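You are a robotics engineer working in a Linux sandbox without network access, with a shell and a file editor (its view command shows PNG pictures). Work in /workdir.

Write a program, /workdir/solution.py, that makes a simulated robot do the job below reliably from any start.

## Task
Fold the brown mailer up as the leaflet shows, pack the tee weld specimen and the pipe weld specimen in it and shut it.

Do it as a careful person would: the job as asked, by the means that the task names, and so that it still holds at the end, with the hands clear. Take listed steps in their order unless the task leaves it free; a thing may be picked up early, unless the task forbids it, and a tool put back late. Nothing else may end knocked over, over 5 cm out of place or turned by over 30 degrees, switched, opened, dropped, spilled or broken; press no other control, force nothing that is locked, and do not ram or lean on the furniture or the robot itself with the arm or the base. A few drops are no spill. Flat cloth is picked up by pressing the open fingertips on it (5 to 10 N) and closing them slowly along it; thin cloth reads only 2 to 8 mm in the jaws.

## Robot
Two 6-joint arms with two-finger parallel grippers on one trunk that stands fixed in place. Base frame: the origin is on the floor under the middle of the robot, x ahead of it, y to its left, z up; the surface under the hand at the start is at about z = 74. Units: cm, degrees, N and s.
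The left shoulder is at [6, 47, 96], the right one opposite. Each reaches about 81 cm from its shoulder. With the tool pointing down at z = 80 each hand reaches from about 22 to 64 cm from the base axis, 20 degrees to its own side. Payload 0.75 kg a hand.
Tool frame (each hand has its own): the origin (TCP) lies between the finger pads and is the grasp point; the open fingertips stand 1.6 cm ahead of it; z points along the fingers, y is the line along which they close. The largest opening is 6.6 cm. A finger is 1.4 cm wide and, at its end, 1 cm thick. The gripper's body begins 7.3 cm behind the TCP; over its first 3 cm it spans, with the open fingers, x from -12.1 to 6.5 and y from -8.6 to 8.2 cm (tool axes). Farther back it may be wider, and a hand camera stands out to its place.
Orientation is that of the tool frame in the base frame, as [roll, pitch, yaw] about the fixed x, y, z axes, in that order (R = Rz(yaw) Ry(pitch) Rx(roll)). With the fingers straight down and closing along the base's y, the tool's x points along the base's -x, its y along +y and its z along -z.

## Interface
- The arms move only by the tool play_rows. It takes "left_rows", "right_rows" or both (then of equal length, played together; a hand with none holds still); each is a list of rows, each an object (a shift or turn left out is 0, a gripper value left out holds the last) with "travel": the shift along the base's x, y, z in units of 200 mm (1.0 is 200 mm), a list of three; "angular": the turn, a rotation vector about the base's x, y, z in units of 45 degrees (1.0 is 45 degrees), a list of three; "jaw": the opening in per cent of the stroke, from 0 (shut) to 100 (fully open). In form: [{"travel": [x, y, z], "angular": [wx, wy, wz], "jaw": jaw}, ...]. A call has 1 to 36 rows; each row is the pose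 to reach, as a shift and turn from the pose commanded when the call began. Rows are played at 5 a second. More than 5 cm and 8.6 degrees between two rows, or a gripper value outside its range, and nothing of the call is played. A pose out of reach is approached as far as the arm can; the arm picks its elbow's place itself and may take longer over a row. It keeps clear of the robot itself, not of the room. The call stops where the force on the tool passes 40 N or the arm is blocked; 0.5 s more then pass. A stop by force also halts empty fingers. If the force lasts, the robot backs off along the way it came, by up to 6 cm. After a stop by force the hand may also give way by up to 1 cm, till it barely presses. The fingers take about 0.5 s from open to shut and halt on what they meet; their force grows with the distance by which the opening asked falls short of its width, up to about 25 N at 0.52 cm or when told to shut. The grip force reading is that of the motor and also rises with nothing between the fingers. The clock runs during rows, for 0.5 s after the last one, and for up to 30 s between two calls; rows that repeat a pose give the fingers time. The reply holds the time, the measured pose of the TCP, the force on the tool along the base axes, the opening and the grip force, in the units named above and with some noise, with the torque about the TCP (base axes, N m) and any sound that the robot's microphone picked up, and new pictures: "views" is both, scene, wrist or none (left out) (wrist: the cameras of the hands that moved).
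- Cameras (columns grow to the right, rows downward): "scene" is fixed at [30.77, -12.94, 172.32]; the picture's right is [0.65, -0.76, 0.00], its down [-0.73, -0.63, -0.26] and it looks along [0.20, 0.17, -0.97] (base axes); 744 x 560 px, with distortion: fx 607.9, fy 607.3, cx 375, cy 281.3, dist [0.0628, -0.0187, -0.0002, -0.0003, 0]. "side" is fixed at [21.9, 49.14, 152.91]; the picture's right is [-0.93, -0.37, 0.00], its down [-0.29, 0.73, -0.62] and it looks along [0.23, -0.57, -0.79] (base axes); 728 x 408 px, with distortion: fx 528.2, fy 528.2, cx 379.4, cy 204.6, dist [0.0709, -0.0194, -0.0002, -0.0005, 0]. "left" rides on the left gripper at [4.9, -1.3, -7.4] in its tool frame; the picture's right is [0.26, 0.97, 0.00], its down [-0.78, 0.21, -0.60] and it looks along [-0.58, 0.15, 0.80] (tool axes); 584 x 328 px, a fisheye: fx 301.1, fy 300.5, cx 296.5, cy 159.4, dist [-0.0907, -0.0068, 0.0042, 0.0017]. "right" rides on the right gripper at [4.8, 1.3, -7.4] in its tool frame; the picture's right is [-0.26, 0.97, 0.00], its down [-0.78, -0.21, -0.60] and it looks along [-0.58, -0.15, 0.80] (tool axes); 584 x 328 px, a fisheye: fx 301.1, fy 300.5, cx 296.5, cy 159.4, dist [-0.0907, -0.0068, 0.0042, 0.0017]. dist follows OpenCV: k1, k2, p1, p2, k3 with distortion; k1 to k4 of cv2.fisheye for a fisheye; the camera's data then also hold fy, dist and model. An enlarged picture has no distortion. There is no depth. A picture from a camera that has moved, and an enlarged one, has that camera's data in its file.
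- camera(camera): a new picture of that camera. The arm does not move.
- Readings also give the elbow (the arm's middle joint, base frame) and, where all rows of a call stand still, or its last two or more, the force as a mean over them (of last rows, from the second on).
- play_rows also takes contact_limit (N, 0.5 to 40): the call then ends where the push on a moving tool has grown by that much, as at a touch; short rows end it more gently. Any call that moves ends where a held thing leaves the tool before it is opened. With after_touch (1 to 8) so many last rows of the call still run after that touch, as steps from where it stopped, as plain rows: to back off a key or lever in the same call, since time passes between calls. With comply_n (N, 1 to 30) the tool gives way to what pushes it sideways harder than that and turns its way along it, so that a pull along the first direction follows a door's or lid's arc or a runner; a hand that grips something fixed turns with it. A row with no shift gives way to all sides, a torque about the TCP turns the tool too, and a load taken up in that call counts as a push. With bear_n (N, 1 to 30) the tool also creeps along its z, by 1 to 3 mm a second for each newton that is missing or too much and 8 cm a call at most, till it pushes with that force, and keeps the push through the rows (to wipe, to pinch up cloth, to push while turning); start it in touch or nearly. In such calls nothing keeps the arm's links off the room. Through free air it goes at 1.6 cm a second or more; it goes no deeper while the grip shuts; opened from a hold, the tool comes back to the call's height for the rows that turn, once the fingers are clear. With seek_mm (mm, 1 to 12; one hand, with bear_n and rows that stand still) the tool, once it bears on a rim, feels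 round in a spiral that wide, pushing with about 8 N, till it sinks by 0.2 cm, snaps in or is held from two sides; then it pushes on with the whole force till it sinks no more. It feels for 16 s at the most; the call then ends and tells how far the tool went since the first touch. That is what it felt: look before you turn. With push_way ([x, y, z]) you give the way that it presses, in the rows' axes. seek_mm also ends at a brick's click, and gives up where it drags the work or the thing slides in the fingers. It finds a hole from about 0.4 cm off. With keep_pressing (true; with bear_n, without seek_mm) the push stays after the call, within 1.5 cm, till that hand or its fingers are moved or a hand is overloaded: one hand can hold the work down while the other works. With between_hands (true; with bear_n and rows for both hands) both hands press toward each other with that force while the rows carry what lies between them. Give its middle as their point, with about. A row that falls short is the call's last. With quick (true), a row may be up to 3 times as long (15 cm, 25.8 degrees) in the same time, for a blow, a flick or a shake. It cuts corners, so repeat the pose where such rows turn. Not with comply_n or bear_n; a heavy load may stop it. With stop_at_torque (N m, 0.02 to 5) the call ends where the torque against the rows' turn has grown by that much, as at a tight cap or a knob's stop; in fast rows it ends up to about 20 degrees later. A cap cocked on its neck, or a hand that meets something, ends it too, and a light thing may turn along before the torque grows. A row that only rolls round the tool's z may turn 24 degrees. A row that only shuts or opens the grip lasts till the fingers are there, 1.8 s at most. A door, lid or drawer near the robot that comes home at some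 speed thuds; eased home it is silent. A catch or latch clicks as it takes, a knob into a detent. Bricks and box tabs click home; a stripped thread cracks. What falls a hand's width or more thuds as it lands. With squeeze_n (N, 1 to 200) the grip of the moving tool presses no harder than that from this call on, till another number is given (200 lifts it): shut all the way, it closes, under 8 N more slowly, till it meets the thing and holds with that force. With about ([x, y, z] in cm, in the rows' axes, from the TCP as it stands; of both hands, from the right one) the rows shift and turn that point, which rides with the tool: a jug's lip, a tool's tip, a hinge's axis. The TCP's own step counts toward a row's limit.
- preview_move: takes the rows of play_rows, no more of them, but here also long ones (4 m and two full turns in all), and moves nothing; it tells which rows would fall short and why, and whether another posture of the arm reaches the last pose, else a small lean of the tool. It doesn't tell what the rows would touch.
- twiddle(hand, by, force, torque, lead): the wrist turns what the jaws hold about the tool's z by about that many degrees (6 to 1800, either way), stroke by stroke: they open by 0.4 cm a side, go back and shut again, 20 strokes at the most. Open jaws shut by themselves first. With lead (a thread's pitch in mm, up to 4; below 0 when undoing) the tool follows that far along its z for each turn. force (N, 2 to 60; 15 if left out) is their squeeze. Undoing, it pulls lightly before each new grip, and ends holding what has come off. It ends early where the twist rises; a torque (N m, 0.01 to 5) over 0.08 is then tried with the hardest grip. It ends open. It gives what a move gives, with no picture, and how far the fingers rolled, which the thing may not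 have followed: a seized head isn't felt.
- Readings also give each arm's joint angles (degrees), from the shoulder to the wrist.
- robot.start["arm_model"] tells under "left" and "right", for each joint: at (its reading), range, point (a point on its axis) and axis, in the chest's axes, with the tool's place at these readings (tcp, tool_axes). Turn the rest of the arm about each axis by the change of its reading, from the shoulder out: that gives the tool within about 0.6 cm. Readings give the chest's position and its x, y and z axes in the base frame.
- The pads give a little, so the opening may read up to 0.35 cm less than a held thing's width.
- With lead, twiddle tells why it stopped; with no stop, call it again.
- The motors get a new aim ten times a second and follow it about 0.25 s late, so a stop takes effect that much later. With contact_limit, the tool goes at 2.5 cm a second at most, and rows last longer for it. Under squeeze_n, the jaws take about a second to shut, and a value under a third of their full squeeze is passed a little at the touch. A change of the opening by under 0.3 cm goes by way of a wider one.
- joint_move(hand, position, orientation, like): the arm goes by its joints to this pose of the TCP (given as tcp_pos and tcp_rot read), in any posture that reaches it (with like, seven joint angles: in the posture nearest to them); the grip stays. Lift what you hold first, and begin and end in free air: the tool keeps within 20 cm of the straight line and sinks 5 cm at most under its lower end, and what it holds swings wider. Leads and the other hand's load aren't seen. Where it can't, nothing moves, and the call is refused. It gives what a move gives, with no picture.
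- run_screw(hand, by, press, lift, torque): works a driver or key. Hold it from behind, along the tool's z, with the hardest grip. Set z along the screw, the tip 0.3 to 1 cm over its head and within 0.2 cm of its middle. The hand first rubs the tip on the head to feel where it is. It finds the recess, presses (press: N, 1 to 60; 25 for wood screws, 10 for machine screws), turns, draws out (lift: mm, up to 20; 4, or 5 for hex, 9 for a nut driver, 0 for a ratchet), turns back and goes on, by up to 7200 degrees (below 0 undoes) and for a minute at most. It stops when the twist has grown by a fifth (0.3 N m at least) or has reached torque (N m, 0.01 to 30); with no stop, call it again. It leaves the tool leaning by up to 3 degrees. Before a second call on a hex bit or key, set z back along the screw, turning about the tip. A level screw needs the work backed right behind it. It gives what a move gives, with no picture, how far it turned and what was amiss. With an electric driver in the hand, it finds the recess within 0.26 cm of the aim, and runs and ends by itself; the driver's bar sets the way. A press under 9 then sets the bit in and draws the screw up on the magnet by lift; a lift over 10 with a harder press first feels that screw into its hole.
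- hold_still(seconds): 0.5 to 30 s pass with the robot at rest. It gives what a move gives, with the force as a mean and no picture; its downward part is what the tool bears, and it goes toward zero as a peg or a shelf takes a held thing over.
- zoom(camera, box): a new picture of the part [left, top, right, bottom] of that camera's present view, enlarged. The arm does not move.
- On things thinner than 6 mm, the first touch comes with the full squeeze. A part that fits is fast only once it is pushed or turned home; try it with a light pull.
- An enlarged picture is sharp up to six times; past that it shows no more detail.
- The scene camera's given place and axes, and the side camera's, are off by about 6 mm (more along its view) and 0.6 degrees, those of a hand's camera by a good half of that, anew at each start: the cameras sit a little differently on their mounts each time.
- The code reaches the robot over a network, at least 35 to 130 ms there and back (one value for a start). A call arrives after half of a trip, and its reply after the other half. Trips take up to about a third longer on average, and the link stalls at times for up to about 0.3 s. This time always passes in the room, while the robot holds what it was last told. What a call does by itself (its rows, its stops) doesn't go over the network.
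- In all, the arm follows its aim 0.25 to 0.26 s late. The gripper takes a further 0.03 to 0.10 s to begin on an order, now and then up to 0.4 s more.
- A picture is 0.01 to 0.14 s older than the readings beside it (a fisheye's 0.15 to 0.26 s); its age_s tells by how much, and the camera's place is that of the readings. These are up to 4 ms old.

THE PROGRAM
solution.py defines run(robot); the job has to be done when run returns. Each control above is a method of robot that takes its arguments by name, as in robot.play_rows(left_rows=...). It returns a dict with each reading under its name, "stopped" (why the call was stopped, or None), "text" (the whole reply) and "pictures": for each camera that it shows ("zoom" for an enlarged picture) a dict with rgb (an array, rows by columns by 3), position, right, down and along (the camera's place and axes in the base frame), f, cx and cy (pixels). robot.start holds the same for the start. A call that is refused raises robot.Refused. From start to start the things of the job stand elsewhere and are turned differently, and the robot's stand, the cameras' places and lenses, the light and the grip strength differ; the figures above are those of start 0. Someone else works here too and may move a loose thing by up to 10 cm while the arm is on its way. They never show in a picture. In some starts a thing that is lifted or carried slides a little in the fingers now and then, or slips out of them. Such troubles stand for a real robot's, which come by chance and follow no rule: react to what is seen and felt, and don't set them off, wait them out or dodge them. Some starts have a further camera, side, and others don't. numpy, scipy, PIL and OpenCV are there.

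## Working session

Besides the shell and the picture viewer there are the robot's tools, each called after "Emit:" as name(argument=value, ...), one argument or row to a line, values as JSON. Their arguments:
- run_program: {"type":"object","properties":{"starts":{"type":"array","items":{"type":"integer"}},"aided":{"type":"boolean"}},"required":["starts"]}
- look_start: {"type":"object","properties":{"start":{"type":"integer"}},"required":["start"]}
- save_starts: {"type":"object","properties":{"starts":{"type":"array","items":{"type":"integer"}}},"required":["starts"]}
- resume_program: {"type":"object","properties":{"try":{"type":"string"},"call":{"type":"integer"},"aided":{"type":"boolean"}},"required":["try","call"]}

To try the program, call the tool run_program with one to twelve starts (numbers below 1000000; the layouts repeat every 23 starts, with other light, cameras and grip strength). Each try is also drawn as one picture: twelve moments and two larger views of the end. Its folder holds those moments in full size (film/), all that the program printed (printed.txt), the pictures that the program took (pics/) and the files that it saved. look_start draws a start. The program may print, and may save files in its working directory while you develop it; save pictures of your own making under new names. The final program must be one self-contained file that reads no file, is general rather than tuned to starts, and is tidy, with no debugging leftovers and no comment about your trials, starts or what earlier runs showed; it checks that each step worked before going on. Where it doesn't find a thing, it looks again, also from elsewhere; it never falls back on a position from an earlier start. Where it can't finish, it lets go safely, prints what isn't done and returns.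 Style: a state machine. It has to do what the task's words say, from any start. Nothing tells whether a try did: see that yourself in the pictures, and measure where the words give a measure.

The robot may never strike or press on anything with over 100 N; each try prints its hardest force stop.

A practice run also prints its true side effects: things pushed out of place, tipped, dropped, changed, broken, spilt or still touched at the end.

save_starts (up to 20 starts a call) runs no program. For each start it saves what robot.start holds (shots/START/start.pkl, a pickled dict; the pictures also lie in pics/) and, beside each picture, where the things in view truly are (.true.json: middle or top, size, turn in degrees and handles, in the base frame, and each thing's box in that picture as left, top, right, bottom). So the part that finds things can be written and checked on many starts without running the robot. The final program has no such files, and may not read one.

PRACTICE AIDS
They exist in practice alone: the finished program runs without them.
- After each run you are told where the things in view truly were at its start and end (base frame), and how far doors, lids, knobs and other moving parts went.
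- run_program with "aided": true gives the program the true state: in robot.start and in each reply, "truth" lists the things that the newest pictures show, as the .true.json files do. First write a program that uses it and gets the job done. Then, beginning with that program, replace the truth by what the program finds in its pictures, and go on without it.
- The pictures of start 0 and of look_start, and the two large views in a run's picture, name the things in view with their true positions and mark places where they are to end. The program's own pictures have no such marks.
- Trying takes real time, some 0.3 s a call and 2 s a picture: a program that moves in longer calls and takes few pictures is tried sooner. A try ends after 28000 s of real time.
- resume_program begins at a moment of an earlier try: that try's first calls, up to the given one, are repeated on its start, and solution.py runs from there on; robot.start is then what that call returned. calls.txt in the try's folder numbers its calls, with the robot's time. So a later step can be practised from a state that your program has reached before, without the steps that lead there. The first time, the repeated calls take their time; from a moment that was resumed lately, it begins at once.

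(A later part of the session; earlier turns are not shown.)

```bash
cd /workdir; cat dev/task.py dev/task2.py
```

```text
# ---------------------------------------------------------------- the job

OPEN = STROKE
CALIBRATION = ((0, 0, 0, 27), (-45, 10, -50, 24), (-80, 25, -90, 22), (-165, 15, -70, 24), (-110, 0, 0, 22),
               (70, 15, -70, 24), (0, 35, -90, 22), (0, 20, -10, 20), (20, 0, 0, 18), (-30, 40, -120, 20))


def clearance(R, jaw):
    """How far the lowest corner of the fingers lies under their middle."""
    return abs(R[2, 1]) * (1.0 + jaw / 2) + abs(R[2, 0]) * 0.7


def against(point, normal, R, jaw=0.0):
    """The pose in which the fingers' end touches a face at a point."""
    n = np.abs(normal @ R)
    return point + normal * (0.7 * n[0] + (1.0 + jaw / 2) * n[1] + CARD / 2), R, jaw


def span(a, b, step=8):
    return np.linspace(a, b, 1 + max(1, int(np.ceil(abs(b - a) / step))))[1:]


def sided(s, *names):
    return [name + ('R' if s > 0 else 'L') for name in names]


class Job(Body):
    """Places and azimuths are given in the box frame for the right side; s = -1 mirrors them."""

    def __init__(self, robot):
        super().__init__(robot)
        self.box = None

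    def hand(self, s):
        return self.right if s > 0 else self.left

    def at(self, s, x, y, z):
        return self.box.world(s * x, y, z)

    def facing(self, s, spin, tilt=0.0, toward=0.0):
        return self.box.R @ (tool(spin, tilt, toward) if s > 0 else tool(180 - spin, tilt, 180 - toward))

    def park_pose(self, arm):
        return vec(30, 38 * arm.side, 92), tool(0), OPEN

    def on(self, name, s, x, y, **angles):
        """A point of a panel, given on the flat blank, and the normal of the panel's outer face."""
        R, t = placements({**self.box.angles, **angles})[name]
        return self.box.world(R @ vec(s * x, y, 0) + t), -self.box.R @ R[:, 2]

    def bent(self, name, most):
        """Notes where a crease is expected to spring back to."""
        self.box.angles[name] = 0.56 * (most - 10)

    # ------------------------------------------------------------ moving through free air

    def obstacles(self, arm):
        places = placements(self.box.angles)
        card = self.box.world(np.concatenate([FACES[name] @ R.T + t for name, (R, t) in places.items()]))
        other = self.hand(arm.side)
        return np.r_[card[card[:, 2] > TABLE + 1], gripper_points(*other.aim, other.jaw)]

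    def route(self, arm, goal):
        """Stops through free air to a pose: straight if there is room, else by a detour on the hand's own side."""
        s, points, (tip, R), found = -arm.side, self.obstacles(arm), arm.aim, []
        goal = tuple(old if new is None else new for new, old in zip((*goal, None, None), (tip, R, arm.jaw)))
        need = min(1.5, room_around(tip, R, arm.jaw, points) - 0.3, room_around(*goal, points) - 0.3)
        detours = [[]]
        for aside in (self.at(s, 24, -4, 14), self.at(s, 31, -2, 16), self.at(s, 36, 6, 18)):
            back, over = (tip - 8 * R[:, 2],), (goal[0] - 8 * goal[1][:, 2], goal[1])
            detours += [[(aside,)], [(aside, goal[1])], [(aside,), (aside, goal[1])], [back, (aside, goal[1]), over],
                        [back, (aside,), (aside, goal[1]), over]]
        for detour in detours:
            try:
                stops = self.plan({arm: detour + [goal]})[arm]
            except Trouble:
                continue
            found.append((min(room_around(*stop[:3], points) for stop in stops), stops))
            if found[-1][0] >= need:
                break
        if not found:
            raise Trouble('the %s hand cannot reach %s' % (arm.name, np.round(goal[0], 1)))
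        return max(found, key=lambda way: way[0])[1]

    def travel(self, goals, **options):
        """goals: arm -> pose."""
        self.follow({arm: self.route(arm, goal) for arm, goal in goals.items()}, **options)

    # ------------------------------------------------------------ finding and calibrating

    def survey(self):
        for arm in self.arms.values():
            self.jump(arm, *self.park_pose(arm)[:2])
        self.box, share = find_blank(colours(View(self.picture('scene'))))
        if share < 0.4:
            raise Trouble('the flat mailer was not found')

    def calibrate(self):
        shots = []
        for arm in (self.left, self.right):
            s, count = arm.side, 0
            for spin, tilt, toward, height in CALIBRATION:
                R = tool(spin * s, tilt, toward * s)
                sight = R @ unit((-0.58, 0.15 * s, 0.8))
                tip = self.box.world(-4 * s, 3, 0) - sight * height / max(-sight[2], 0.6) - R @ vec(4.9, 0, -9)
                tip[0], tip[2] = np.clip(tip[0], 28, 42), max(tip[2], TABLE + 8)
                while arm.solve(tip, R, HOME, 5) is None and tip[1] * s < 40:
                    tip[1] += 2 * s
                self.go(arm, (tip, R))
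                self.wait(0.7)
                shot = Shot(arm, self.picture(arm.name))
                if shot.measure(self.box, search=True):
                    shots.append(shot)
                    count += 1
            self.go(arm, self.park_pose(arm))
            if count < 6:
                raise Trouble('the %s hand saw too little of the mailer' % arm.name)
        fit_arms([self.left, self.right], [(self.box, shots)])

    # ------------------------------------------------------------ touching

    def press(self, spots, depth=0.65, level=CARD):
        """Sets hands down on the card or the table. spots: arm -> (point on the table, R, jaw)."""
        def pose(arm, height):
            point, R, jaw = spots[arm]
            give = 1.3 * min(height, 0) * R[:, 2] * (1, 1, 0)
            return point + give + (level + clearance(R, jaw) + height) * Z, R, jaw
        self.move({arm: [pose(arm, 3), pose(arm, 0.8)] for arm in spots})
        self.settle(*spots)
        self.move({arm: [pose(arm, -depth)] for arm in spots}, speed=2.5, hold=1)
        return {arm: arm.pose()[0][2] - pose(arm, 0)[0][2] for arm in spots}

    def rise(self, *arms, by=4.0):
        self.move({arm: [(arm.aim[0] + by * Z, None, None)] for arm in arms}, speed=8)

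    def drag(self, goal, grips):
        """Slides the mailer to goal with both hands pressing on it. grips: arm -> (x, y) in the box frame."""
        start = self.box
        turn = wrap(goal.yaw - start.yaw)
        stages = [Box(start.x + f * (goal.x - start.x), start.y + f * (goal.y - start.y), start.yaw + f * turn)
                  for f in np.linspace(0, 1, 2 + int(abs(turn) / 8))]
        paths = {}
        for arm, spot in grips.items():
            for tilt in (0, 12, 24, 36, None):
                if tilt is None:
                    raise Trouble('the %s hand cannot follow the mailer' % arm.name)
                R = tool(0, tilt, -55 * arm.side)
                path = [(b.world(*spot, 0), R, 0.0) for b in stages]
                if all(arm.solve(p, R, HOME, 8) is not None for p, _, _ in path):
                    break
            paths[arm] = path
        self.move({arm: [(path[0][0] + 10 * Z, *path[0][1:])] for arm, path in paths.items()})
        felt = self.press({arm: path[0] for arm, path in paths.items()})
        self.note('drag pressed', felt.values())
        self.move({arm: [(vec(p[0], p[1], arm.aim[0][2]), R, jaw) for p, R, jaw in path[1:]]
                   for arm, path in paths.items()}, speed=5, hold=2)
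        self.note('dragged')
        self.box = Box(goal.x, goal.y, goal.yaw, start.angles)
        self.rise(*grips, by=10)

    def peel(self, arm, holder, hinge, out, width, R, to, preload=1.5):
        """Raises a flap that lies flat: a finger presses on its edge and takes it along by friction."""
        felt = self.press({arm: (hinge + (width + 1.45) * out, R, 0.0)}, depth=0.5, level=0)[arm]
        ground = np.clip(felt, -0.3, 0.3) + clearance(R, 0)
        self.note('peel touched', felt)
        edge = hinge + (width + 1.0 - preload) * out
        self.move({arm: [(vec(*edge[:2], arm.aim[0][2]), None, None)], holder: [(holder.aim[0] + 0.5 * out, None, None)]}, speed=5)
        self.note('peel pushed')
        for k in range(2):
            self.creep(arm, 0.5 * Z, 6)
            self.note('creep')
        for a in span(8, to, 15):
            height = width * sind(min(a, 58))
            inward = np.interp(a, (30, 75), (preload, 0.2))
            self.go(arm, (hinge + (width * cosd(a) + 1.0 - inward) * out + (height + ground) * Z,), speed=5)
            self.note('peel', a)

    # ------------------------------------------------------------ steps

    def square_up(self):
        goal = Box(min(self.box.x, 34.0), 0, -90)
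        self.drag(goal, {self.left: (-14, 0), self.right: (14, 0)})
        self.look()

    def lift_wing(self):
        hold = self.facing(1, 135, 25, 45)
        R = self.facing(1, 90, 21, 72)
        self.move({self.left: [(self.at(1, -6, 16.7, 6), hold, 0)], self.right: [(self.at(1, 15, 16.7, 6), R, 0)]})
        self.note('holder', self.press({self.left: (self.at(1, -6, 16.7, 0), hold, 0)}).values())
        self.peel(self.right, self.left, self.at(1, WING_X, 16.7, 0), self.box.R @ X, 4.94, R, 88)
        self.wait(4)
        self.go(self.right, (self.at(1, 14, 16.7, 5.0),), (self.at(1, 14, 16.7, 9),), speed=8)
        self.rise(self.left)
        self.box.angles['wingR'] = 46
        self.look()

    def wing_grip(self, back, wing, lead=0.0, play=0.0, out=0.0):
        """Fingers astride the right wing's edge; they are steeper than the wing by lead."""
        edge = self.on('wingR', 1, 13.15, 17.0, back=back, lid=0, wingR=wing)[0]
        R = self.box.R @ placements({'back': back, 'wingR': wing + lead})['wingR'][0]
        across = 2.1 * sind(lead) / cosd(lead)
        return edge + R @ vec(out - 2.1, 0, across / 2), R @ np.array([-Y, Z, -X]).T, across + 2 * play

    def lift_lid(self, most=86):
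        hold, spot = self.facing(-1, 70, 35, 100), self.at(-1, 3, 1, 0)
        wing = self.box.angles['wingR']
        lead = max(54 - wing, 0)
        start = self.wing_grip(0, wing, lead, 1.2, 4.5)
        self.move({self.left: [(spot + 8 * Z, hold, 0)], self.right: [(start[0] + 5 * Z, *start[1:]), start]})
        self.note('holder', self.press({self.left: (spot, hold, 0)}).values())
        self.settle(self.right)
        self.go(self.right, self.wing_grip(0, wing, lead, 1.2), self.wing_grip(0, wing, lead, 0.3), speed=5)
        self.go(self.right, *[self.wing_grip(0, wing + a, lead - a, 0.3) for a in span(0, lead)],
                self.wing_grip(0, wing + lead), speed=2, hold=2, squeeze_n=12)
        self.note('wing gripped')
        for a, b in ((0, 15), (15, 40), (40, 65), (65, most)):
            self.go(self.right, *[self.wing_grip(c, np.interp(c, (8, 70), (wing + lead, -16))) for c in span(a, b, 5)], speed=12)
            self.box.angles.update(back=b, wingR=np.interp(b, (8, 70), (wing + lead, -16)))
            self.note('lid', b)
        self.wait(8)
        self.go(self.right, *[self.wing_grip(c, -3) for c in span(most, 54)], speed=12)
        self.box.angles.update(back=50, wingR=0)
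        self.go(self.right, self.wing_grip(53, -3, 0, 1.3), self.wing_grip(53, -3, 0, 1.3, 6), speed=12, squeeze_n=200)
        self.note('let go')
        self.rise(self.left, by=8)
        self.look()

    def tip_up(self):
        """Presses the raised lid down, which tips the floor and the front wall up into the air."""
        R, back = self.facing(-1, 0, 22, 135), self.box.angles['back']

        def pose(angle, off=0.0):
            point, normal = self.on('lid', -1, 4.0, HALF_Y + 10.0, back=angle, lid=0)
            return against(point - off * normal, -normal, R)
        self.go(self.left, (pose(back)[0] + 5 * Z, R, 0), pose(back, 1.5))
        self.go(self.left, *[pose(a) for a in span(back, 2)], speed=6)
        self.box.angles['back'] = 0
        self.note('tipped')
        return back - 4

    def front_grip(self, wall, floor=0.0, lead=0.0, play=0.0, out=0.0):
        """Fingers astride the front wall's edge. Wall and floor are slopes; the fingers are steeper by lead."""
        hinge = vec(4.6, HALF_Y - 2 * HALF_Y * cosd(floor), 2 * HALF_Y * sind(floor) + 0.4)
        edge = hinge + WALL * vec(0, -cosd(wall), sind(wall))
        up, normal = vec(0, -cosd(wall + lead), sind(wall + lead)), vec(0, sind(wall + lead), cosd(wall + lead))
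        along = -up * cosd(8) - X * sind(8)
        across = 3.3 * sind(lead) / cosd(lead)
        return (self.box.world(edge + (out - 3.3) * up + across / 2 * normal),
                self.box.R @ np.array([np.cross(along, normal), -normal, along]).T, min(across + 2 * play, OPEN))

    def raise_front(self, most=110):
        slope = self.tip_up()
        lead = max(72 - slope, 0)
        self.go(self.right, self.front_grip(slope, slope, lead, 3, 12), self.front_grip(slope, slope, lead, 3, 5))
        self.settle(self.right)
        self.go(self.right, self.front_grip(slope, slope, lead, 3), self.front_grip(slope, slope, lead, 0.2), speed=6)
        self.go(self.right, *[self.front_grip(slope + a, slope, lead - a) for a in span(0, lead, 5)], speed=4, hold=2)
        self.note('gripped')
        self.go(self.left, (self.left.aim[0] + 14 * Z,), self.look_pose(-1))
        self.box = Box(*self.work, -90, {**self.box.angles, 'back': slope + 4})
        self.go(self.right, self.front_grip(slope + lead, slope), speed=6)
        self.go(self.right, *[self.front_grip(np.interp(f, (0, slope), (85, slope + lead)), f) for f in span(slope, 0, 5)], speed=10)
        self.box.angles['front'] = 85
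        self.go(self.right, *[self.front_grip(a) for a in span(85, most)], speed=10)
        self.box.angles['front'] = most
        self.wait(5)
        self.note('front', most)
        self.go(self.right, *[self.front_grip(a) for a in span(most, 80)], self.front_grip(60, 0, 20, 3), speed=10, hold=2)
        self.box.angles['front'] = 62
        self.rise(self.right, by=8)
        self.look()

    work = (36.5, 0)

    def hold_flap(self, s):
        """Presses a side flap on the table with open fingers."""
        arm, R, spot = self.hand(s), self.facing(s, 0, 18, 180), self.at(s, 17.8, 0, 0)
        self.go(arm, (spot + 12 * Z, R, OPEN))
        self.note('holder', self.press({arm: (spot, R, OPEN)}, depth=0.8).values())

    def sweep(self, arm, name, pose, a, b, speed=8):
        """Leads a hand along pose(angle) while a crease goes from a to b."""
        self.go(arm, *[pose(c) for c in span(a, b)], speed=speed)
        self.box.angles[name] = b
        self.note(name, b)

    def set_front(self, most=158):
        R = self.facing(1, 105, 20, 172)

        def pose(front, off=0.0):
            point, normal = self.on('front', 1, 3.2, -HALF_Y - np.interp(front, (90, 125), (4.9, 4.4)), front=front)
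            if front < 90:
                point, normal = point - cosd(front) * (self.box.R @ Y), -self.box.R @ Y
            return against(point + off * normal, normal, R)
        now = self.box.angles['front']
        start = pose(now, 1.3)
        self.go(self.right, (start[0] + 9 * Z, R, 0), start)
        for a, b in ((now, 90), (90, 125), (125, 140), (140, most)):
            self.sweep(self.right, 'front', pose, a, b)
        self.wait(10)
        self.note('held')
        self.sweep(self.right, 'front', pose, most, 70, 12)
        self.box.angles['front'] = 88
        self.rise(self.right, by=8)
        self.note('let go')

    def set_back(self, most=158):
        def pose(back, r=16.8, off=0.0):
            R = self.facing(1, 190, 58, np.interp(r, (12, 16.8), (216, np.interp(back, (45, 100), (178, 195)))))
            point, normal = self.on('back', 1, 6.2, HALF_Y + r, back=back)
            return against(point + off * normal, normal, R)
        now = self.box.angles['back']
        start = pose(now, off=2.5)
        outside = start[0] + self.box.R @ vec(8, 0, 0)
        self.go(self.right, (self.at(1, 20, -4, 16), start[1], 0), (outside,), start)
        self.sweep(self.right, 'back', pose, now, 100)
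        self.sweep(self.right, 'back', pose, 100, 128)
        for a, b in ((16.8, 12), (12, 8), (8, 4.5)):
            self.go(self.right, *[pose(128, r) for r in span(a, b, 1)], speed=8)
            self.note('slid', b)
        for a, b in ((128, 140), (140, most)):
            self.sweep(self.right, 'back', lambda c: pose(c, 4.5), a, b)
        self.wait(10)
        self.note('held')
        self.sweep(self.right, 'back', lambda c: pose(c, 4.5), most, 89, 10)
        self.box.angles['back'] = 88
        self.go(self.right, (self.right.aim[0] + self.box.R @ vec(11, 2, 2),), (self.at(1, 21, 0, 10),))
        self.note('let go')

    def unhold(self, s):
        self.rise(self.hand(s), by=12)
        self.look()
```

```bash
cd /workdir; cat dev/task3.py dev/task4.py
```

```text
    def leaning(self, lean, R):
        """Tool axes turned so that the fingers point toward the lid by lean."""
        return rot(self.box.R @ X, lean) @ R

    def wall_grip(self, s, x, lean, jaw=0.0, height=3.0, roll=0.0):
        """Fingers astride the front wall; roll tips the mailer about the floor's edge on this hand's side."""
        point = self.on('front', s, x, -HALF_Y - 2.2, front=90 - (min(lean, 5) if jaw else lean))[0] + (height - 2.2) * Z
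        edge, turn = self.at(s, HALF_X, 0, 0), rot(self.box.R @ Y, s * roll)
        return edge + turn @ (point - edge), turn @ self.leaning(lean, self.facing(s, 0, 15, 180)), jaw

    def hold_wall(self, s, x):
        """Grips the front wall from above, at x toward the hand's own side."""
        arm = self.hand(s)
        self.go(arm, self.wall_grip(s, x, 25, 4, 14), self.wall_grip(s, x, 17, 4, 7.5))
        self.settle(arm)
        self.go(arm, self.wall_grip(s, x, 9, 4, 4.5), self.wall_grip(s, x, 4, 2), self.wall_grip(s, x, 4, 0.6), speed=6)
        self.go(arm, self.wall_grip(s, x, 4), speed=2, hold=3)
        self.box.angles['front'] = 86
        self.note('wall held')

    def leave_wall(self, s, x):
        self.go(self.hand(s), self.wall_grip(s, x, 4, 2.5), self.wall_grip(s, x, 10, 4, 4.5), self.wall_grip(s, x, 17, 4, 7.5),
                self.wall_grip(s, x, 25, 4, 14), speed=10)
        self.note('wall left')

    def fold_ear(self, s, wall, most=156, dwell=6):
        name, way = ('fear', -1) if wall == 'front' else ('bear', 1)
        name += 'R' if s > 0 else 'L'
        arm = self.hand(s)

        def pose(ear, off=0.0):
            last = vec(170, 60, 180) if way < 0 else vec(160, 60, 162)
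            first = vec(150, 56, 180) if way < 0 else vec(150, 56, 188)
            R = self.facing(s, *first + (last - first) * np.clip(ear / 90, 0, 1))
            radius = np.interp(ear, (0, 90, 120), (4.1, 3.1, 2.8))
            point, normal = self.on(name, s, EAR_X + radius, way * (HALF_Y + 2.3), **{name: ear, wall: 86})
            return against(point + off * normal, normal, R)
        now = self.box.angles[name]
        start = pose(now, 1.4)
        outside = start[0] + self.box.R @ vec(5 * s, 0, 1)
        self.go(arm, (outside + self.box.R @ vec(3 * s, 0, 4), start[1], 0), (outside,), start)
        for a, b in ((now, 45), (45, 90), (90, 125), (125, most)):
            self.sweep(arm, name, pose, a, b)
        self.wait(dwell)
        self.note('held')
        self.sweep(arm, name, pose, most, 115, 10)
        self.sweep(arm, name, pose, 115, 75, 10)
        self.box.angles[name] = 85
        self.go(arm, (self.at(s, 20, 0, 8),))
        self.note('let go')

    def straighten_back(self, s):
        """Pushes the back wall upright from behind."""
        arm, start = self.hand(s), self.back_stop(s, 1.0)
        self.travel({arm: (start[0] + self.box.R @ vec(7 * s, 0, 1), start[1], 0)})
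        self.go(arm, start)
        self.box.angles['back'] = 95
        self.go(arm, self.back_stop(s), speed=4, hold=8)
        self.note('straightened')
        self.box.angles['back'] = 87
        self.go(arm, self.back_stop(s, 0.8), (start[0] + self.box.R @ vec(8 * s, 0, 1),), speed=12)
        self.note('left it')

    def under_side(self, s, angle):
        outer, top, inner = sided(s, 'outer', 'top', 'inner')
        tilt = np.interp(angle, (20, 90), (55, 24))
        R = self.facing(s, np.interp(tilt, (24, 35, 45, 55), (265, 220, 175, 160)), tilt, 180)
        point, normal = self.on(inner, s, np.interp(angle, (35, 90), (20.1, 19.1)), -2, **{outer: angle, top: 0, inner: 0})
        return against(point + 1.5 * sind(max(35 - angle, 0)) * normal, normal, R)

    def over_side(self, s, angle):
        outer, top, inner = sided(s, 'outer', 'top', 'inner')
        tilt = np.interp(angle, (0, 90, 165), (24, 14, 0))
        R = self.leaning(np.interp(angle, (0, 60), (0, 8)), self.facing(s, np.interp(angle, (0, 30), (265, 270)), tilt, 180))
        along = np.interp(angle, (0, 60, 135, 148, 160, 180), (19.1, 19.0, 20.5, 20.8, 21.3, 20.5))
        point, normal = self.on(inner, s, along, -2, **{outer: 90, top: angle / 2, inner: angle / 2})
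        n = np.abs(normal @ R)
        finger = point + normal * (0.7 * n[0] + 0.5 * n[1] + CARD / 2)
        out = R[:, 1] * np.sign(R[:, 1] @ self.box.R @ X * s)
        room = HALF_X + np.interp(angle, (75, 120, 160, 180), (1.6, 0.5, 0.4, 0.1)) - s * self.box.local(finger)[0]
        jaw = np.clip(room / cosd(tilt) - 0.5, 0, OPEN * min(angle / 50, 1))
        return finger + out * (0.5 + jaw / 2), R, jaw

    def raise_side(self, s, to=90):
        arm, holder, outer = self.hand(s), self.hand(-s), sided(s, 'outer')[0]
        now = max(self.box.angles[outer] - 8, 14)
        start = self.under_side(s, now)
        self.travel({arm: (start[0] + self.box.R @ vec(4 * s, 0, 0.3), start[1], 0)})
        if now == 14:
            self.go(holder, *[self.wall_grip(-s, 5.5, 4, roll=a) for a in (5, 10)], speed=8)
            self.note('lifted')
        self.go(arm, start, speed=8)
        if now == 14:
            self.go(holder, *[self.wall_grip(-s, 5.5, 4, roll=a) for a in (5, 0)], speed=6)
            self.note('lowered')
        self.sweep(arm, outer, lambda a: self.under_side(s, a), now, 60)
        self.sweep(arm, outer, lambda a: self.under_side(s, a), 60, to)

    def lower_side(self, s):
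        arm, outer = self.hand(s), sided(s, 'outer')[0]
        self.sweep(arm, outer, lambda a: self.under_side(s, a), self.box.angles[outer], 36, 14)
        self.box.angles[outer] = 45
        self.go(arm, (arm.aim[0] + self.box.R @ vec(4 * s, 0, 0),))
        self.note('side left')

    def roll_side(self, s):
        arm, holder = self.hand(s), self.hand(-s)
        top, inner, fear, bear = sided(s, 'top', 'inner', 'fear', 'bear')
        self.go(holder, self.wall_grip(-s, 5.5, 1), speed=6)
        self.box.angles.update({fear: 90, bear: 90})
        for a, b in ((0, 85), (85, 148), (148, 160), (160, 168), (168, 180)):
            self.go(arm, *[self.over_side(s, c) for c in span(a, b, 4)], speed=6)
            self.box.angles.update({top: b / 2, inner: b / 2})
            self.note('roll', b)
        clicks = self.clicks
        low = arm.aim[0]
        for up, squeeze in ((0, 8), (1.0, 10), (1.5, 13)):
            self.go(arm, (low + up * Z, None, 0), speed=4, hold=2, squeeze_n=6)
            self.go(arm, (None, None, 0), hold=4, squeeze_n=200)
            self.note('pinched')
            self.go(arm, (low + (up / 2 - 1.2) * Z,), speed=2, hold=2, squeeze_n=squeeze)
            self.note('seated')
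            if self.clicks > clicks:
                break
        self.go(arm, (None, None, 2.5), (arm.aim[0] - 8 * arm.aim[1][:, 2],), speed=8, squeeze_n=200)
        self.note('let go')
        self.travel({arm: self.look_pose(s)})
        if self.clicks == clicks:
            raise Trouble('the side did not lock')

    def pick(self, arm, item):
        """Takes a specimen off the table; returns the tool's tilt and the width that is held."""
        points, ways = self.obstacles(arm), []
        for tilt in (16, 0, -16, 32, -32, 42):
            for point, spin, width in item.grips():
                R = tool(spin, tilt, spin + 180)
                tip = point + (0.3 + clearance(R, 0)) * Z + 0.4 * R[:, 2] * (1, 1, 0)
                qs = [arm.solve(tip + h * Z, R, HOME, 6) for h in (0, 9)]
                if all(q is not None and q[4] > 20 for q in qs):
                    room = min(room_around(tip + h * Z, R, OPEN, points) for h in (0, 4.5, 9))
                    ways.append((40 * min(room, 2) - abs(tilt - 16) - 0.1 * abs(qs[0][5] + 120), tip, R, tilt, width))
        if not ways:
            raise Trouble('the %s is out of reach' % item.name)
        _, tip, R, tilt, width = max(ways, key=lambda way: way[0])
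        self.travel({arm: (tip + 9 * Z, R, OPEN)})
        self.go(arm, (tip + 3 * Z,), speed=10)
        self.note('above')
        self.settle(arm)
        self.note('settled')
        self.go(arm, (tip,), speed=6)
        self.go(arm, (None, None, 0), speed=8, hold=3, squeeze_n=200)
        self.note('gripped', item.name, tilt, width)
        self.go(arm, (tip + 9 * Z,), speed=8, carrying=True)
        self.note('lifted')
        return tilt, width

    def pack(self, s, item):
        arm = self.hand(s)
        tilt, width = self.pick(arm, item)
        R = self.box.R @ tool(270, 16, 90)
        tip = self.at(s, 3.2, 0.2, CARD + 0.35 + clearance(R, 0) + 2.3 * sind(abs(16 - tilt)))
        self.travel({arm: (tip + self.box.R @ vec(0, -1.5, 8.3), R)}, carrying=True)
        self.settle(arm)
        self.go(arm, (tip + self.box.R @ vec(0, -0.5, 3),), (tip,), speed=6, carrying=True)
        self.note('down')
        self.go(arm, (None, None, width + 1.0), speed=4, hold=2)
        self.go(arm, (tip + self.box.R @ vec(0, -2, 9),), speed=10)
        self.note('packed')
        self.travel({arm: self.look_pose(s)})

    def lid_grip(self, s, jaw=0.0, up=0.0, x=3.0, lean=3.0, spin=0):
        """Fingers astride the lid, from its free end; the lid leans forward by lean."""
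        point = self.on('lid', s, x, 18.6 + up, lid=90 + lean - self.box.angles['back'])[0]
        return point, self.leaning(lean + up, self.facing(s, spin, 8 + 2 * up, 180)), jaw

    def hold_lid(self, s, **how):
        arm = self.hand(s)
        self.travel({arm: self.lid_grip(s, OPEN, 3.5, 19, **how)})
        self.go(arm, self.lid_grip(s, OPEN, 3.5, **how), speed=12)
        self.settle(arm)
        self.go(arm, self.lid_grip(s, OPEN, 0.5, **how), speed=8)
        self.box.angles['lid'] = 93 - self.box.angles['back']
        self.go(arm, self.lid_grip(s, 0.8, **how), speed=6)
        self.go(arm, self.lid_grip(s, **how), speed=2, hold=3)
        self.note('lid held')

    def leave_lid(self, s, **how):
        self.go(self.hand(s), self.lid_grip(s, 5, **how), self.lid_grip(s, 5, 3.5, **how), self.lid_grip(s, 5, 3.5, 19, **how), speed=12)

    def tip_lid(self, s, most=55, rest=30):
        """Starts the lid's crease with the lid in hand."""
        arm = self.hand(s)
        self.hold_lid(s, spin=180)
        self.box.angles['back'] = 91
        for a, b in ((3, 12), (12, 20), (20, 30), (30, most)):
            self.go(arm, *[self.lid_grip(s, lean=c, spin=180) for c in span(a, b, 5)], speed=7)
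            self.box.angles['lid'] = b
            self.note('lid', b)
        self.wait(5)
        self.box.angles['back'] = 89
        self.go(arm, *[self.lid_grip(s, lean=c, spin=180) for c in span(most, rest, 5)], speed=10)
        self.box.angles['lid'] = rest + 1
        self.leave_lid(s, lean=rest, spin=180)
        self.note('let go')

    def fold_wing(self, s, most=176, dwell=6):
        name, arm = 'wingR' if s > 0 else 'wingL', self.hand(s)

        def pose(wing, off=0.0):
            R = self.facing(s, 150, 62, np.interp(wing, (0, 90), (188, 162)))
            point, normal = self.on(name, s, WING_X + np.interp(wing, (0, 90, 120), (4.3, 3.4, 3.1)), 17.0, **{name: wing})
            return against(point + off * normal, normal, R)
        now = self.box.angles[name]
        start = pose(now, 1.4)
        self.travel({arm: (start[0] + self.box.R @ vec(5 * s, 0, 0), start[1], 0)})
        self.go(arm, start)
        for a, b in ((now, 45), (45, 90), (90, 125), (125, most)):
            self.sweep(arm, name, pose, a, b)
        self.wait(dwell)
        self.note('held')
        self.sweep(arm, name, pose, most, 80, 10)
        self.box.angles[name] = 92
        self.go(arm, (self.at(s, 20, 0, 14),))
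        self.note('let go')

    def tuck_grip(self, lid, tuck, jaw=0.0, up=0.0):
        """Fingers astride the tuck flap, from its free end."""
        point = self.on('tuck', 1, 0.0, 22.7, lid=lid, tuck=tuck)[0]
        R = self.leaning(self.box.angles['back'] - 90 + lid + tuck, self.facing(1, 180, 23, 180))
        return point - up * R[:, 2], R, jaw

    def fold_tuck(self, most=88, dwell=6):
        arm, lid = self.right, self.box.angles['lid']
        self.travel({self.left: self.park_pose(self.left), arm: self.tuck_grip(lid, 0, 5, 6)})
        self.settle(arm)
        self.go(arm, self.tuck_grip(lid, 0, 5), self.tuck_grip(lid, 0, 0.8), speed=8)
        self.go(arm, self.tuck_grip(lid, 0), speed=2, hold=3)
        self.note('tuck held')
        self.box.angles['back'] += 2
        for a, b in ((0, 10), (10, 20), (20, 35), (35, 55), (55, most)):
            self.go(arm, *[self.tuck_grip(lid + np.interp(c, (0, 10, 60), (0, 5, 3)), c) for c in span(a, b, 5)], speed=8)
            self.box.angles['tuck'] = b
            self.note('tuck', str(b))
        self.wait(dwell)
        rest = 0.58 * most
        self.go(arm, *[self.tuck_grip(lid, c) for c in span(most, rest, 5)], speed=10)
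        self.note('eased')
        self.box.angles['tuck'] = rest
        self.go(arm, self.tuck_grip(lid, rest, 3), self.tuck_grip(lid, rest, 3, 6), speed=10)
        self.note('let go')

    def back_stop(self, s, off=0.0):
        point, normal = self.on('back', s, 7.3, HALF_Y + 4.1)
        return against(point + off * normal, normal, self.facing(s, 188, 65, 207))

    def on_tuck(self, lid, tuck, off=0.0, spare=OPEN):
        """One finger on the tuck flap; the other is clear of the lid by spare."""
        R = self.leaning(max(lid + tuck / 2 - 90, 20), self.facing(1, 180, np.interp(lid, (0, 30), (22, 10)), 180))
        across = R[:, 1] * np.sign(R[:, 1] @ self.box.R @ Y)
        point, normal = self.on('tuck', 1, -4.0, 21.0 + np.interp(lid + tuck, (50, 100, 125), (4.3, 4.0, 3.5)), lid=lid, tuck=tuck)
        n = np.abs(normal @ R)
        inner = point + normal * (0.7 * n[0] + 0.5 * n[1] + off) + 0.5 * across
        point, normal = self.on('lid', 1, -4.0, 18.0, lid=lid)
        jaw = min(((point - inner) @ normal + 0.7 * abs(normal @ R[:, 0])) / (across @ normal) + spare, np.interp(lid, (6, 22), (0, OPEN)))
        return inner + across * jaw / 2, R, jaw

    def on_lid(self, lid, lean, jaw):
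        """The rear finger on the lid."""
        R = self.leaning(lean, self.facing(1, 180, np.interp(lean, (0, 30), (16, 10)), 180))
        across = R[:, 1] * np.sign(R[:, 1] @ self.box.R @ Y)
        point, normal = self.on('lid', 1, -4.0, 17.8, lid=lid)
        return point + normal * 0.7 * abs(normal @ R[:, 0]) - across * jaw / 2, R, jaw

    def insist(self, paths, extra, speed):
        """Leads hands along paths against a load; extra (arm -> shift) keeps what they have been giving way."""
        self.move({arm: [(p + extra[arm], *rest) for p, *rest in path] for arm, path in paths.items()}, speed=speed, hold=1)
        for arm, path in paths.items():
            extra[arm] = np.clip(extra[arm] + 0.8 * (path[-1][0] - arm.pose()[0]), -1.6, 1.6)

    def shut(self):
        arm, holder = self.right, self.left
        now = vec(self.box.angles['lid'], self.box.angles['tuck'])
        start, stop = self.on_tuck(*now, 2.0), self.back_stop(-1, 1.0)
        self.travel({holder: (stop[0] + self.box.R @ vec(-7, 0, 1), stop[1], 0), arm: (start[0] + 2.5 * Z, *start[1:])})
        self.move({holder: [stop], arm: [start]}, speed=8)
        self.settle(holder, arm)
        self.box.angles['back'] = 90
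        self.move({holder: [self.back_stop(-1, -0.2)], arm: [self.on_tuck(*now)]}, speed=4)
        self.note('backed')
        stages = [(*now, 0, OPEN, 0), (8, 55, 0, OPEN, 0), (15, 70, 0, OPEN, 0), (24, 85, 0, OPEN, 0.2), (35, 98, 0, 3, 0.6), (43, 108, 0, 1.0, 1.0),
                  (47, 114, 0, -0.25, 0.8), (51, 119, 0, -0.3, 0.4), (60, 119, 0, -0.3, 0.3), (68, 117, 0, -0.3, 0.3)]
        for a, b in zip(stages, stages[1:]):
            way = [(self.on_tuck(*c[:4]), c[4]) for c in np.linspace(a, b, 3)[1:]]
            self.go(arm, *[(p + push * self.box.R @ vec(0.5, 1, -0.4), R, jaw) for (p, R, jaw), push in way], speed=6)
            self.box.angles.update(lid=b[0], tuck=b[1])
            self.note('tuck', str(b))
        self.box.angles.update(lid=70, tuck=102)
        for lid, lean, jaw in ((72, 22, 4.0), (77, 3, 4.2), (82, 3, OPEN), (92, 6, OPEN), (101, 8, OPEN)):
            self.go(arm, self.on_lid(lid, lean, jaw), speed=6)
            self.box.angles.update(lid=min(lid, 92), tuck=np.interp(lid, (70, 90), (102, 90)))
            self.note('lid', lid)
        self.wait(15)
        self.note('held shut')
        self.go(arm, self.on_lid(94, 16, OPEN), self.on_lid(94, 16, 3.0), speed=4, hold=4)
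        self.note('front pushed')
        self.go(arm, self.on_lid(94, 16, 4.5), speed=4)
        self.note('opened')
        self.go(arm, (arm.aim[0] + 1.5 * Z,), speed=2)
        self.note('eased')
        self.move({arm: [(arm.aim[0] + 2 * Z,), (arm.aim[0] + 8 * Z,)], holder: [self.back_stop(-1, 1.0), (self.at(-1, 18, 8, 8),)]}, speed=8)
        self.note('shut')
```

```bash
cd /workdir; cat dev/dbg.py dev/dj.py dev/t_fit.py dev/mock.py dev/ll.py dev/mont.py dev/lay.py
```

```text
import pickle, traceback
np.set_printoptions(precision=2, suppress=True, linewidth=190)
LOG = open('log.txt', 'w')
_print = print
def log(*a):
    LOG.write(' '.join(str(x) for x in a) + '\n'); LOG.flush()
SHORT = {'front wall': 'front', 'back wall': 'back', 'lid': 'lid', 'tuck flap': 'tuck'}
for _n, _s in (('right', 'R'), ('left', 'L')):
    SHORT.update({_n + ' front ear': 'fear' + _s, _n + ' back ear': 'bear' + _s, _n + ' lid wing': 'wing' + _s,
                  _n + ' outer wall': 'outer' + _s, _n + ' wall top': 'top' + _s, _n + ' inner wall': 'inner' + _s})
def truth(reply):
    out = {}
    for t in reply.get('truth', []):
        n = t['name'].replace('brown mailer', '').strip()
        if t['name'] == 'brown mailer': out['box'] = (*t['centre'], t['yaw'], t['tilt'])
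        elif n in SHORT and 'now' in t: out[SHORT[n]] = t['now']
        elif 'specimen' in n: out[n.split()[0]] = (*t['centre'], t['yaw'], t['tilt'])
    return out
def tstr(reply):
    t = truth(reply)
    return str(t.get('box')) + ' ' + ' '.join('%s=%.0f' % (k, t[k]) for k in NAMES if k in t and abs(t[k]) > 1.5)


import os
TAG = ['']; LATEST = {}
class DevJob(Job):
    nlook = 0
    def note(self, *a):
        a = [list(np.round(list(x), 2)) if hasattr(x, '__iter__') and not isinstance(x, str) else round(x, 2) if isinstance(x, float) else x for x in a]
        o = ' '.join(str(x).replace('np.float64', '') for x in a) + ' t%.0f #%d ' % (self.reply['clock'], self.robot.n)
        for arm in self.arms.values():
            if arm.pose()[0][2] < 100 and abs(self.box.local(arm.pose()[0])[0]) < 26 and self.moved.get(arm.name, True) :
                o += '%s%s e%s F%s g%.1f ' % (arm.name[0], self.box.local(arm.pose()[0]), arm.error() @ self.box.R, np.round(vec(*self.reply[arm.name + '_ft_force']) @ self.box.R).astype(int), arm.gap)
        self.moved = dict(left=False, right=False)
        log(o + '| ' + tstr(self.reply) + ''.join(' %s%s' % (k, v) for k, v in truth(self.reply).items() if k in ('tee', 'pipe') and 'pack' in TAG[0]))
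    moved = {}
    def play(self, steps, **k):
        for a in steps: self.moved[a.name] = True
        if 'MOCK' in globals() and self.box: MOCK.boxes[MOCK.n + 1] = self.box.copy()
        return super().play(steps, **k)
    def true_box(self, reply):
        t = LATEST
        if 'MOCK' in globals(): MOCK.box = self.box.copy(); return
        g = self.gauge
        p = g[0] @ vec(*t['box'][:3]) + g[1]
        self.box.x, self.box.y, self.box.yaw = p[0], p[1], t['box'][3] + g[2]
        for k in NAMES:
            if k in t: self.box.angles[k] = t[k]
    def calibrate(self):
        super().calibrate()
        t = truth(self.seen)['box']; d = self.box.yaw - t[3]; D = rot(Z, d)
        self.gauge = (D, self.box.origin - D @ vec(t[0], t[1], 74), d)
        log('cal', [(a.offset, a.mount) for a in self.arms.values()], self.box.origin, self.box.yaw, t)
    def look_pose(self, s):
        return self.at(s, 22, -4.5, 19), self.facing(s, 160, 25, 160), OPEN
    def look(self):
        if 'MOCK' in globals(): MOCK.box = self.box.copy()
        self.travel({self.hand(s): self.look_pose(s) for s in (1, -1)})
        self.wait(0.7)
        rec = dict(expect=self.box.copy().__dict__, views=[], truth={})
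        for arm in self.arms.values():
            sh = Shot(arm, self.picture(arm.name)); sh.view.light = sh.view.brown = None
            rec['views'].append(sh.view.__dict__); rec['truth'].update(truth(self.seen)); self.true_box(self.seen)
        v = View(self.robot.start['pictures']['scene']) if 'scene' in self.robot.start['pictures'] else self.scene0
        self.scene0 = v
        c = v.project(self.box.world(0, 3, 4)); r = 30 * v.f[0] / np.linalg.norm(self.box.origin - v.position)
        z = self.robot.zoom(camera='scene', box=[int(max(0, c[0] - r)), int(max(0, c[1] - r)), int(min(v.w, c[0] + r)), int(min(v.h, c[1] + r))])
        rec['views'].append(View(z['pictures']['zoom']).__dict__); rec['truth'].update(truth(z)); self.true_box(z)
        rec['box'] = self.box.copy().__dict__; rec['latest'] = dict(LATEST)
        pickle.dump(rec, open('look%03d.pkl' % self.robot.n, 'wb'))
        log('LOOK #%d' % self.robot.n, rec['truth'].get('box'), ' '.join('%s=%.0f' % (k, v) for k, v in self.box.angles.items() if abs(v) > 1.5))
    def peek(self):
        if 'MOCK' in globals(): return
        self.true_box(self.robot.camera(camera='scene')); log('PEEK', LATEST['box'], ' '.join('%s=%.0f' % (k, v) for k, v in self.box.angles.items() if abs(v) > 1.5))
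    def item(self, name):
        t = truth(self.robot.start)[name] if 'MOCK' in globals() else LATEST[name]; g = self.gauge; p = g[0] @ vec(*t[:3]) + g[1]
        return Item(name, p[0], p[1], t[3] + g[2])
    def sync(self):
        self.wait(); [self.recover(a) for a in self.arms.values()]
    def setang(self, **k): self.box.angles.update(k)
    def save(self, name):
        d = {k: v for k, v in self.__dict__.items() if k not in ('robot', 'reply', 'seen', 'arms', 'left', 'right', 'box')}
        pickle.dump((self.robot.n, {k: (v.__dict__, 'View') if isinstance(v, View) else v for k, v in d.items()}, {h: a.__dict__ for h, a in self.arms.items()}, self.box and self.box.__dict__), open('state_%s.pkl' % name, 'wb'))
        log('== done', name, 'call', self.robot.n, 't', self.reply['clock'])

class Counter:
    def __init__(self, robot): self.r = robot; self.n = 0; self.start = robot.start; self.Refused = robot.Refused
    def __getattr__(self, k):
        def f(**a):
            out = getattr(self.r, k)(**a); self.n += 1; LATEST.update(truth(out))
            if out.get('stopped') or 'out of reach' in out.get('text', ''): log('!! #%d' % self.n, out.get('stopped'), [l for l in out['text'].split('\n') if 'reach' in l], '\n', {k: v for k, v in out.items() if 'force' in k or 'joint' in k or 'torque' in k})
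            for l in out.get('text', '').split('\n'):
                if 'MOCK' not in globals() and any(w in l.lower() for w in ('sound', 'click', 'thud', 'heard', 'microphone')): log('   sound #%d' % self.n, l[:150], [k for k in out if 'sound' in k])
            return out
        return f

def run(robot):
    robot = Counter(robot)
    try:
        if RESUME:
            import base64, zlib
            n, d, arms, box = pickle.loads(zlib.decompress(base64.b64decode(RESUME)))
            job = DevJob.__new__(DevJob); job.robot = robot; robot.n = n; job.arms = {}
            for k, v in d.items():
                if isinstance(v, tuple) and len(v) == 2 and isinstance(v[1], str) and v[1] == 'View': o = View.__new__(View); o.__dict__ = v[0]; v = o
                setattr(job, k, v)
            for h in HANDS: job.arms[h] = Arm.__new__(Arm); job.arms[h].__dict__ = arms[h]
            job.left, job.right = job.arms['left'], job.arms['right']
            job.box = Box(0, 0, 0); job.box.__dict__ = box; job.reply = dict(clock=0)
            if 'MOCK' in globals():
                for h, a in job.arms.items(): MOCK.cmd[h] = a.order; MOCK.q[h] = a.q; MOCK.n = n; MOCK.jaw[h] = a.jaw; a.offset = a.offset * 0; a.aim_q = a.solve(*a.aim); MOCK.q[h] = a.aim_q; MOCK.cmd[h] = a.order = a.aim
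        else:
            job = DevJob(robot)
        for step in STEPS:
            TAG[0] = step
            eval('job.' + step + ('' if '(' in step else '()')); job.save(step.replace('(', '_').replace(')', '').replace(',', '_'))
    except Exception:
        log(traceback.format_exc()[-900:])
import sys,pickle,glob,time,os
exec(''.join(open(f'/workdir/dev/{p}.py').read() for p in 'geo arm see cali room fit'.split()))
np.set_printoptions(precision=2,suppress=True,linewidth=200)
def load(f):
    r=pickle.load(open(f,'rb')); vs=[]
    for d in r['views']:
        v=View.__new__(View); v.__dict__=dict(d); vs.append(colours(v))
    mk=lambda d: Box(d['x'],d['y'],d['yaw'],d['angles'])
    return vs,mk(r['expect']),mk(r['box']),r
REG={}
def reg(st):
    if st not in REG:
        f=sorted(glob.glob(f'/workdir/runs/*_start{st}/look0[6-9]*.pkl'))[0]; vs,e,t,_=load(f); v=vs[2]; p0=v.position.copy()
        seen,_=find_blank(v,t.yaw+np.arange(-6,7,1)); D=t.R@seen.R.T
        a=unit(t.origin-v.position); b=unit(seen.origin-v.position); v.axes=rot_of(np.cross(b,a))@v.axes
        for _ in range(2): _,q=refine_box([v],t,[(0.6,0.6)],(.01,.01,.01,.01))
        REG[st]=(v.position,v.axes); print('reg',st,v.position-p0,round(q,2))
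    return REG[st]
def draw(vs,b,name='/workdir/w/a.png'):
    ims=[]
    for v in vs:
        im=cv2.resize(v.rgb[...,::-1],None,fx=2,fy=2); P,_,N,o,w=find_edges(v,b,3); px=v.project(P)
        for p,n,oo,ww in zip(px,N,o,w): cv2.circle(im,tuple(np.round((p*2+.5)*4).astype(int)),6,(0,255,0) if ww>.2 and abs(oo)<1.5 else (0,0,255),-1,cv2.LINE_AA,2)
        ims.append(im)
    a=np.vstack([cv2.resize(i,None,fx=.75,fy=.75) for i in ims[:2]]); c=cv2.resize(ims[2],(int(ims[2].shape[1]*a.shape[0]/ims[2].shape[0]),a.shape[0]))
    cv2.imwrite(name,np.hstack([a,c[:,150:-150]]))
if __name__=='__main__':
  for f in [g for a in sys.argv[1:] for g in sorted(glob.glob(f'/workdir/runs/{a}.pkl'))]:
    st=f.split('/')[-2].split('start')[1]; vs,e,t,r=load(f); vs[2].position,vs[2].axes=reg(st); t0=time.time()
    loose={k:np.arange(-10,130,5.) for k in CREASES if abs(e.angles[k]-t.angles[k])>8}
    b=search_box(vs,e,loose,False); t1=time.time()
    b2,q=refine_box(vs,b,[(0.1,0.3),(0.1,0.3),(0.02,0.03)])
    err=lambda b,lim: '%5.2f %5.2f %4.1f '%(b.x-t.x,b.y-t.y,b.yaw-t.yaw)+' '.join('%s%+.0f'%(k,b.angles[k]-t.angles[k]) for k in CREASES if abs(b.angles[k]-t.angles[k])>lim)
    print(f[14:17],st,f[-7:-4],'%.1f %.1f q%.2f'%(t1-t0,time.time()-t1,q),err(b2,3),'   | coarse',err(b,8),'| exp',err(e,8))
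  draw(vs,b2)
"""Kinematic stand-in: python3 dev/mock.py START  (runs solution.py in w/mock)"""
import sys,os,pickle,json,copy
os.makedirs('/workdir/w/mock',exist_ok=True); os.chdir('/workdir/w/mock')
G={'__name__':'sol'}; exec(compile(open('/workdir/solution.py').read(),'solution.py','exec'),G); globals().update({k:v for k,v in G.items() if not k.startswith('__')})
class Refused(Exception): pass
class Mock:
    Refused=Refused
    def __init__(s,st):
        s.start=pickle.load(open(f'/workdir/shots/{st}/start.pkl','rb')); s.t=0; s.n=0; s.np=0
        s.things=json.load(open(f'/workdir/shots/{st}/pics/000_scene.true.json'))['things']; s.start['truth']=s.things
        t=[t for t in s.things if t['name']=='brown mailer'][0]; s.box=Box(*t['centre'][:2],t['yaw'])
        s.a={h:Arm(h,s.start) for h in HANDS}; s.cmd={h:a.read for h,a in s.a.items()}; s.q={h:a.q.copy() for h,a in s.a.items()}; s.jaw={h:6.6 for h in HANDS}
        s.mount={}
        for h,a in s.a.items():
            v=View(s.start['pictures'][h]); p,R=a.read; s.mount[h]=((v.position-p)@R,R.T@v.axes)
        s.trace=[]; s.boxes={}
    def reply(s,text='click'):
        r=dict(stopped=None,text=text,clock=s.t,pictures={},truth=s.things); s.n+=1
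        for h,a in s.a.items():
            p,R=a.chain(s.q[h])[:2]; p[2]=max(p[2],74.0+1.0*abs(R[2,1])*(1+s.jaw[h]/2)+0.7*abs(R[2,0]))
            r.update({h+'_tcp_pos':list(p-1.6*R[:,2]),h+'_tcp_rot':list(Rotation.from_matrix(R).as_euler('xyz',degrees=True)),h+'_joint angles':list(np.insert(s.q[h],2,0)),h+'_finger_gap':s.jaw[h],h+'_ft_force':[0,0,0],h+'_gripper_force':0})
        return r
    def joint_move(s,hand,position,orientation,like=None):
        R=from_euler(orientation); p=vec(*position)+1.6*R[:,2]; q=s.a[hand].solve(p,R,vec(*like)[JOINTS],0)
        assert q is not None; s.q[hand]=q; s.cmd[hand]=(p,R); s.t+=2; return s.reply()
    def play_rows(s,left_rows=None,right_rows=None,views=None,**k):
        json.dumps([left_rows,right_rows,k]); out={}
        for h,rows in (('left',left_rows),('right',right_rows)):
            if rows is None: continue
            assert 1<=len(rows)<=36; p0,R0=s.cmd[h]; p0=p0-1.6*R0[:,2]; pl,Rl=p0,R0; out[h]=[]
            for r in rows:
                p=p0+20*vec(*r['travel']); R=rot_of(np.radians(45*vec(*r['angular'])))@R0
                assert np.linalg.norm(p-pl)<=5 and np.degrees(np.linalg.norm(rotvec(R@Rl.T)))<=8.6,'row too long'; pl,Rl=p,R
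                q=s.a[h].solve(p+1.6*R[:,2],R,s.q[h],0); assert q is not None,('reach',h,p); s.q[h]=q; s.jaw[h]=r['jaw']*.066; s.cmd[h]=(p+1.6*R[:,2],R); out[h].append((*s.cmd[h],s.jaw[h],q))
        assert len({len(v) for v in out.values()})==1
        n=len(next(iter(out.values())))
        for i in range(n): s.trace.append({h:out[h][i] if h in out else (*s.cmd[h],s.jaw[h],s.q[h]) for h in HANDS}|{'tag':G.get('TAG',[''])[0],'call':s.n+1})
        s.t+=0.5+0.2*n; r=s.reply()
        if views in('wrist','both'): r['pictures']={h:s.pic(h) for h in out}
        return r
    def hold_still(s,seconds): s.t+=seconds; return s.reply()
    def pic(s,cam,box=None):
        p=dict(s.start['pictures'][cam]); s.np+=1
        if cam in HANDS:
            t,R=s.a[cam].chain(s.q[cam])[:2]; ax=R@s.mount[cam][1]; p.update(position=t+R@s.mount[cam][0],right=ax[:,0],down=ax[:,1],along=ax[:,2])
        if box is not None:
            k=744/(box[2]-box[0]); p=dict(p,f=p['f']*k,fy=None,cx=(p['cx']-box[0])*k,cy=(p['cy']-box[1])*k,dist=None,model=None,rgb=np.zeros((int((box[3]-box[1])*k),744,3),np.uint8))
        v=View(p); im=np.full_like(p['rgb'],200); pl=placements(s.box.angles)
        for n in NAMES:
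            P=s.box.world(edge_points(PANELS[n][3],0.1)[0]@pl[n][0].T+pl[n][1]); cv2.fillPoly(im,[np.round(np.clip(v.project(P),-3e3,3e3)*16).astype(np.int32)],(190,150,100),cv2.LINE_AA,4)
        p['rgb']=im; return p
    def camera(s,camera): s.n+=1; return dict(pictures={camera:s.pic(camera)},text='',truth=s.things)
    def zoom(s,camera,box): s.n+=1; return dict(pictures={'zoom':s.pic(camera,box)},text='',truth=s.things)
G['Arm'].order_for=lambda self,q,way: self.chain(q-self.offset)[:2]
m=Mock(int(sys.argv[1])); G['MOCK']=m; G['run'](m); print('calls',m.n,'pictures',m.np,'time',round(m.t))
if os.path.exists('/workdir/dev/clear.py'): exec(open('/workdir/dev/clear.py').read())
"""ll.py RUN [from-regex] : log with only the angles that changed"""
import sys,re,glob
d=sorted(glob.glob('/workdir/runs/%s*'%sys.argv[1]))[-1]; print(d); last={}; on=len(sys.argv)<3
for l in open(d+'/log.txt'):
    l=l.rstrip()
    def sub(m):
        k,v=m.group(1),int(m.group(2))
        if k in last and abs(last[k]-v)<2: return ''
        last[k]=v; return m.group(0)
    l=re.sub(r' (\w+)=(-?\d+)\b',sub,l); l=re.sub(r' +',' ',l).replace('[ ','[').replace(' ]',']')
    if not on and re.search(sys.argv[2],l): on=True
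    if on and len(sys.argv)>3 and re.search(sys.argv[3],l): break
    if on: print(l[:240])
import sys,glob,cv2,numpy as np,os
# mont.py RUN cols width names...
def rd(run):
    ds=sorted(glob.glob('/workdir/runs/*'))
    return ds[int(run)] if run.startswith('-') else [d for d in ds if int(os.path.basename(d).split('_')[0])==int(run)][0]
d=rd(sys.argv[1]); cols=int(sys.argv[2]); W=int(sys.argv[3])
fs=[f for n in sys.argv[4:] for f in sorted(glob.glob(f'{d}/{n}.png')+glob.glob(f'{d}/{n}.jpg'))]
ims=[]
for f in fs:
    im=cv2.imread(f); im=cv2.resize(im,(W,int(im.shape[0]*W/im.shape[1])),interpolation=cv2.INTER_AREA)
    cv2.putText(im,os.path.basename(f)[:-4],(4,16),0,0.55,(0,0,255),2); ims.append(im)
rows=[]
for i in range(0,len(ims),cols):
    r=ims[i:i+cols]; Hh=max(x.shape[0] for x in r)
    r=[np.pad(x,((0,Hh-x.shape[0]),(0,0),(0,0))) for x in r]
    r+= [np.zeros_like(r[0])]*(cols-len(r)); rows.append(np.hstack(r))
cv2.imwrite('/workdir/w/a.png',np.vstack(rows)); print(d,len(fs))
import sys,pickle,json; sys.path.insert(0,'/workdir/dev')
from geo import *
ims=[]
P,N=flat_rim(0.5)
for st in range(23):
    s=pickle.load(open(f'shots/{st}/start.pkl','rb')); v=View(s['pictures']['scene'])
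    k=3.0; xs=np.arange(95,10,-1/k); ys=np.arange(52,-52,-1/k)
    G=np.stack(np.broadcast_arrays(xs[:,None],ys[None],74.),-1)
    px=v.project(G); im=sample(v.rgb,px)[:,:,::-1].copy(); im[~v.inside(px)]=0
    W=vec(37,0,74)+P@rot(Z,-90).T
    for p in W: cv2.circle(im,(int((52-p[1])*k),int((95-p[0])*k)),0,(0,0,255),-1)
    for x in (20,30,40,50,60,70,80): cv2.putText(im,str(x),(0,int((95-x)*k)+4),0,0.35,(255,0,0),1)
    cv2.putText(im,str(st),(25,14),0,0.55,(0,0,255),2); ims.append(im)
ims.append(ims[0]*0)
cv2.imwrite('w/a.png',np.vstack([np.hstack(ims[i:i+6]) for i in range(0,24,6)]))
```

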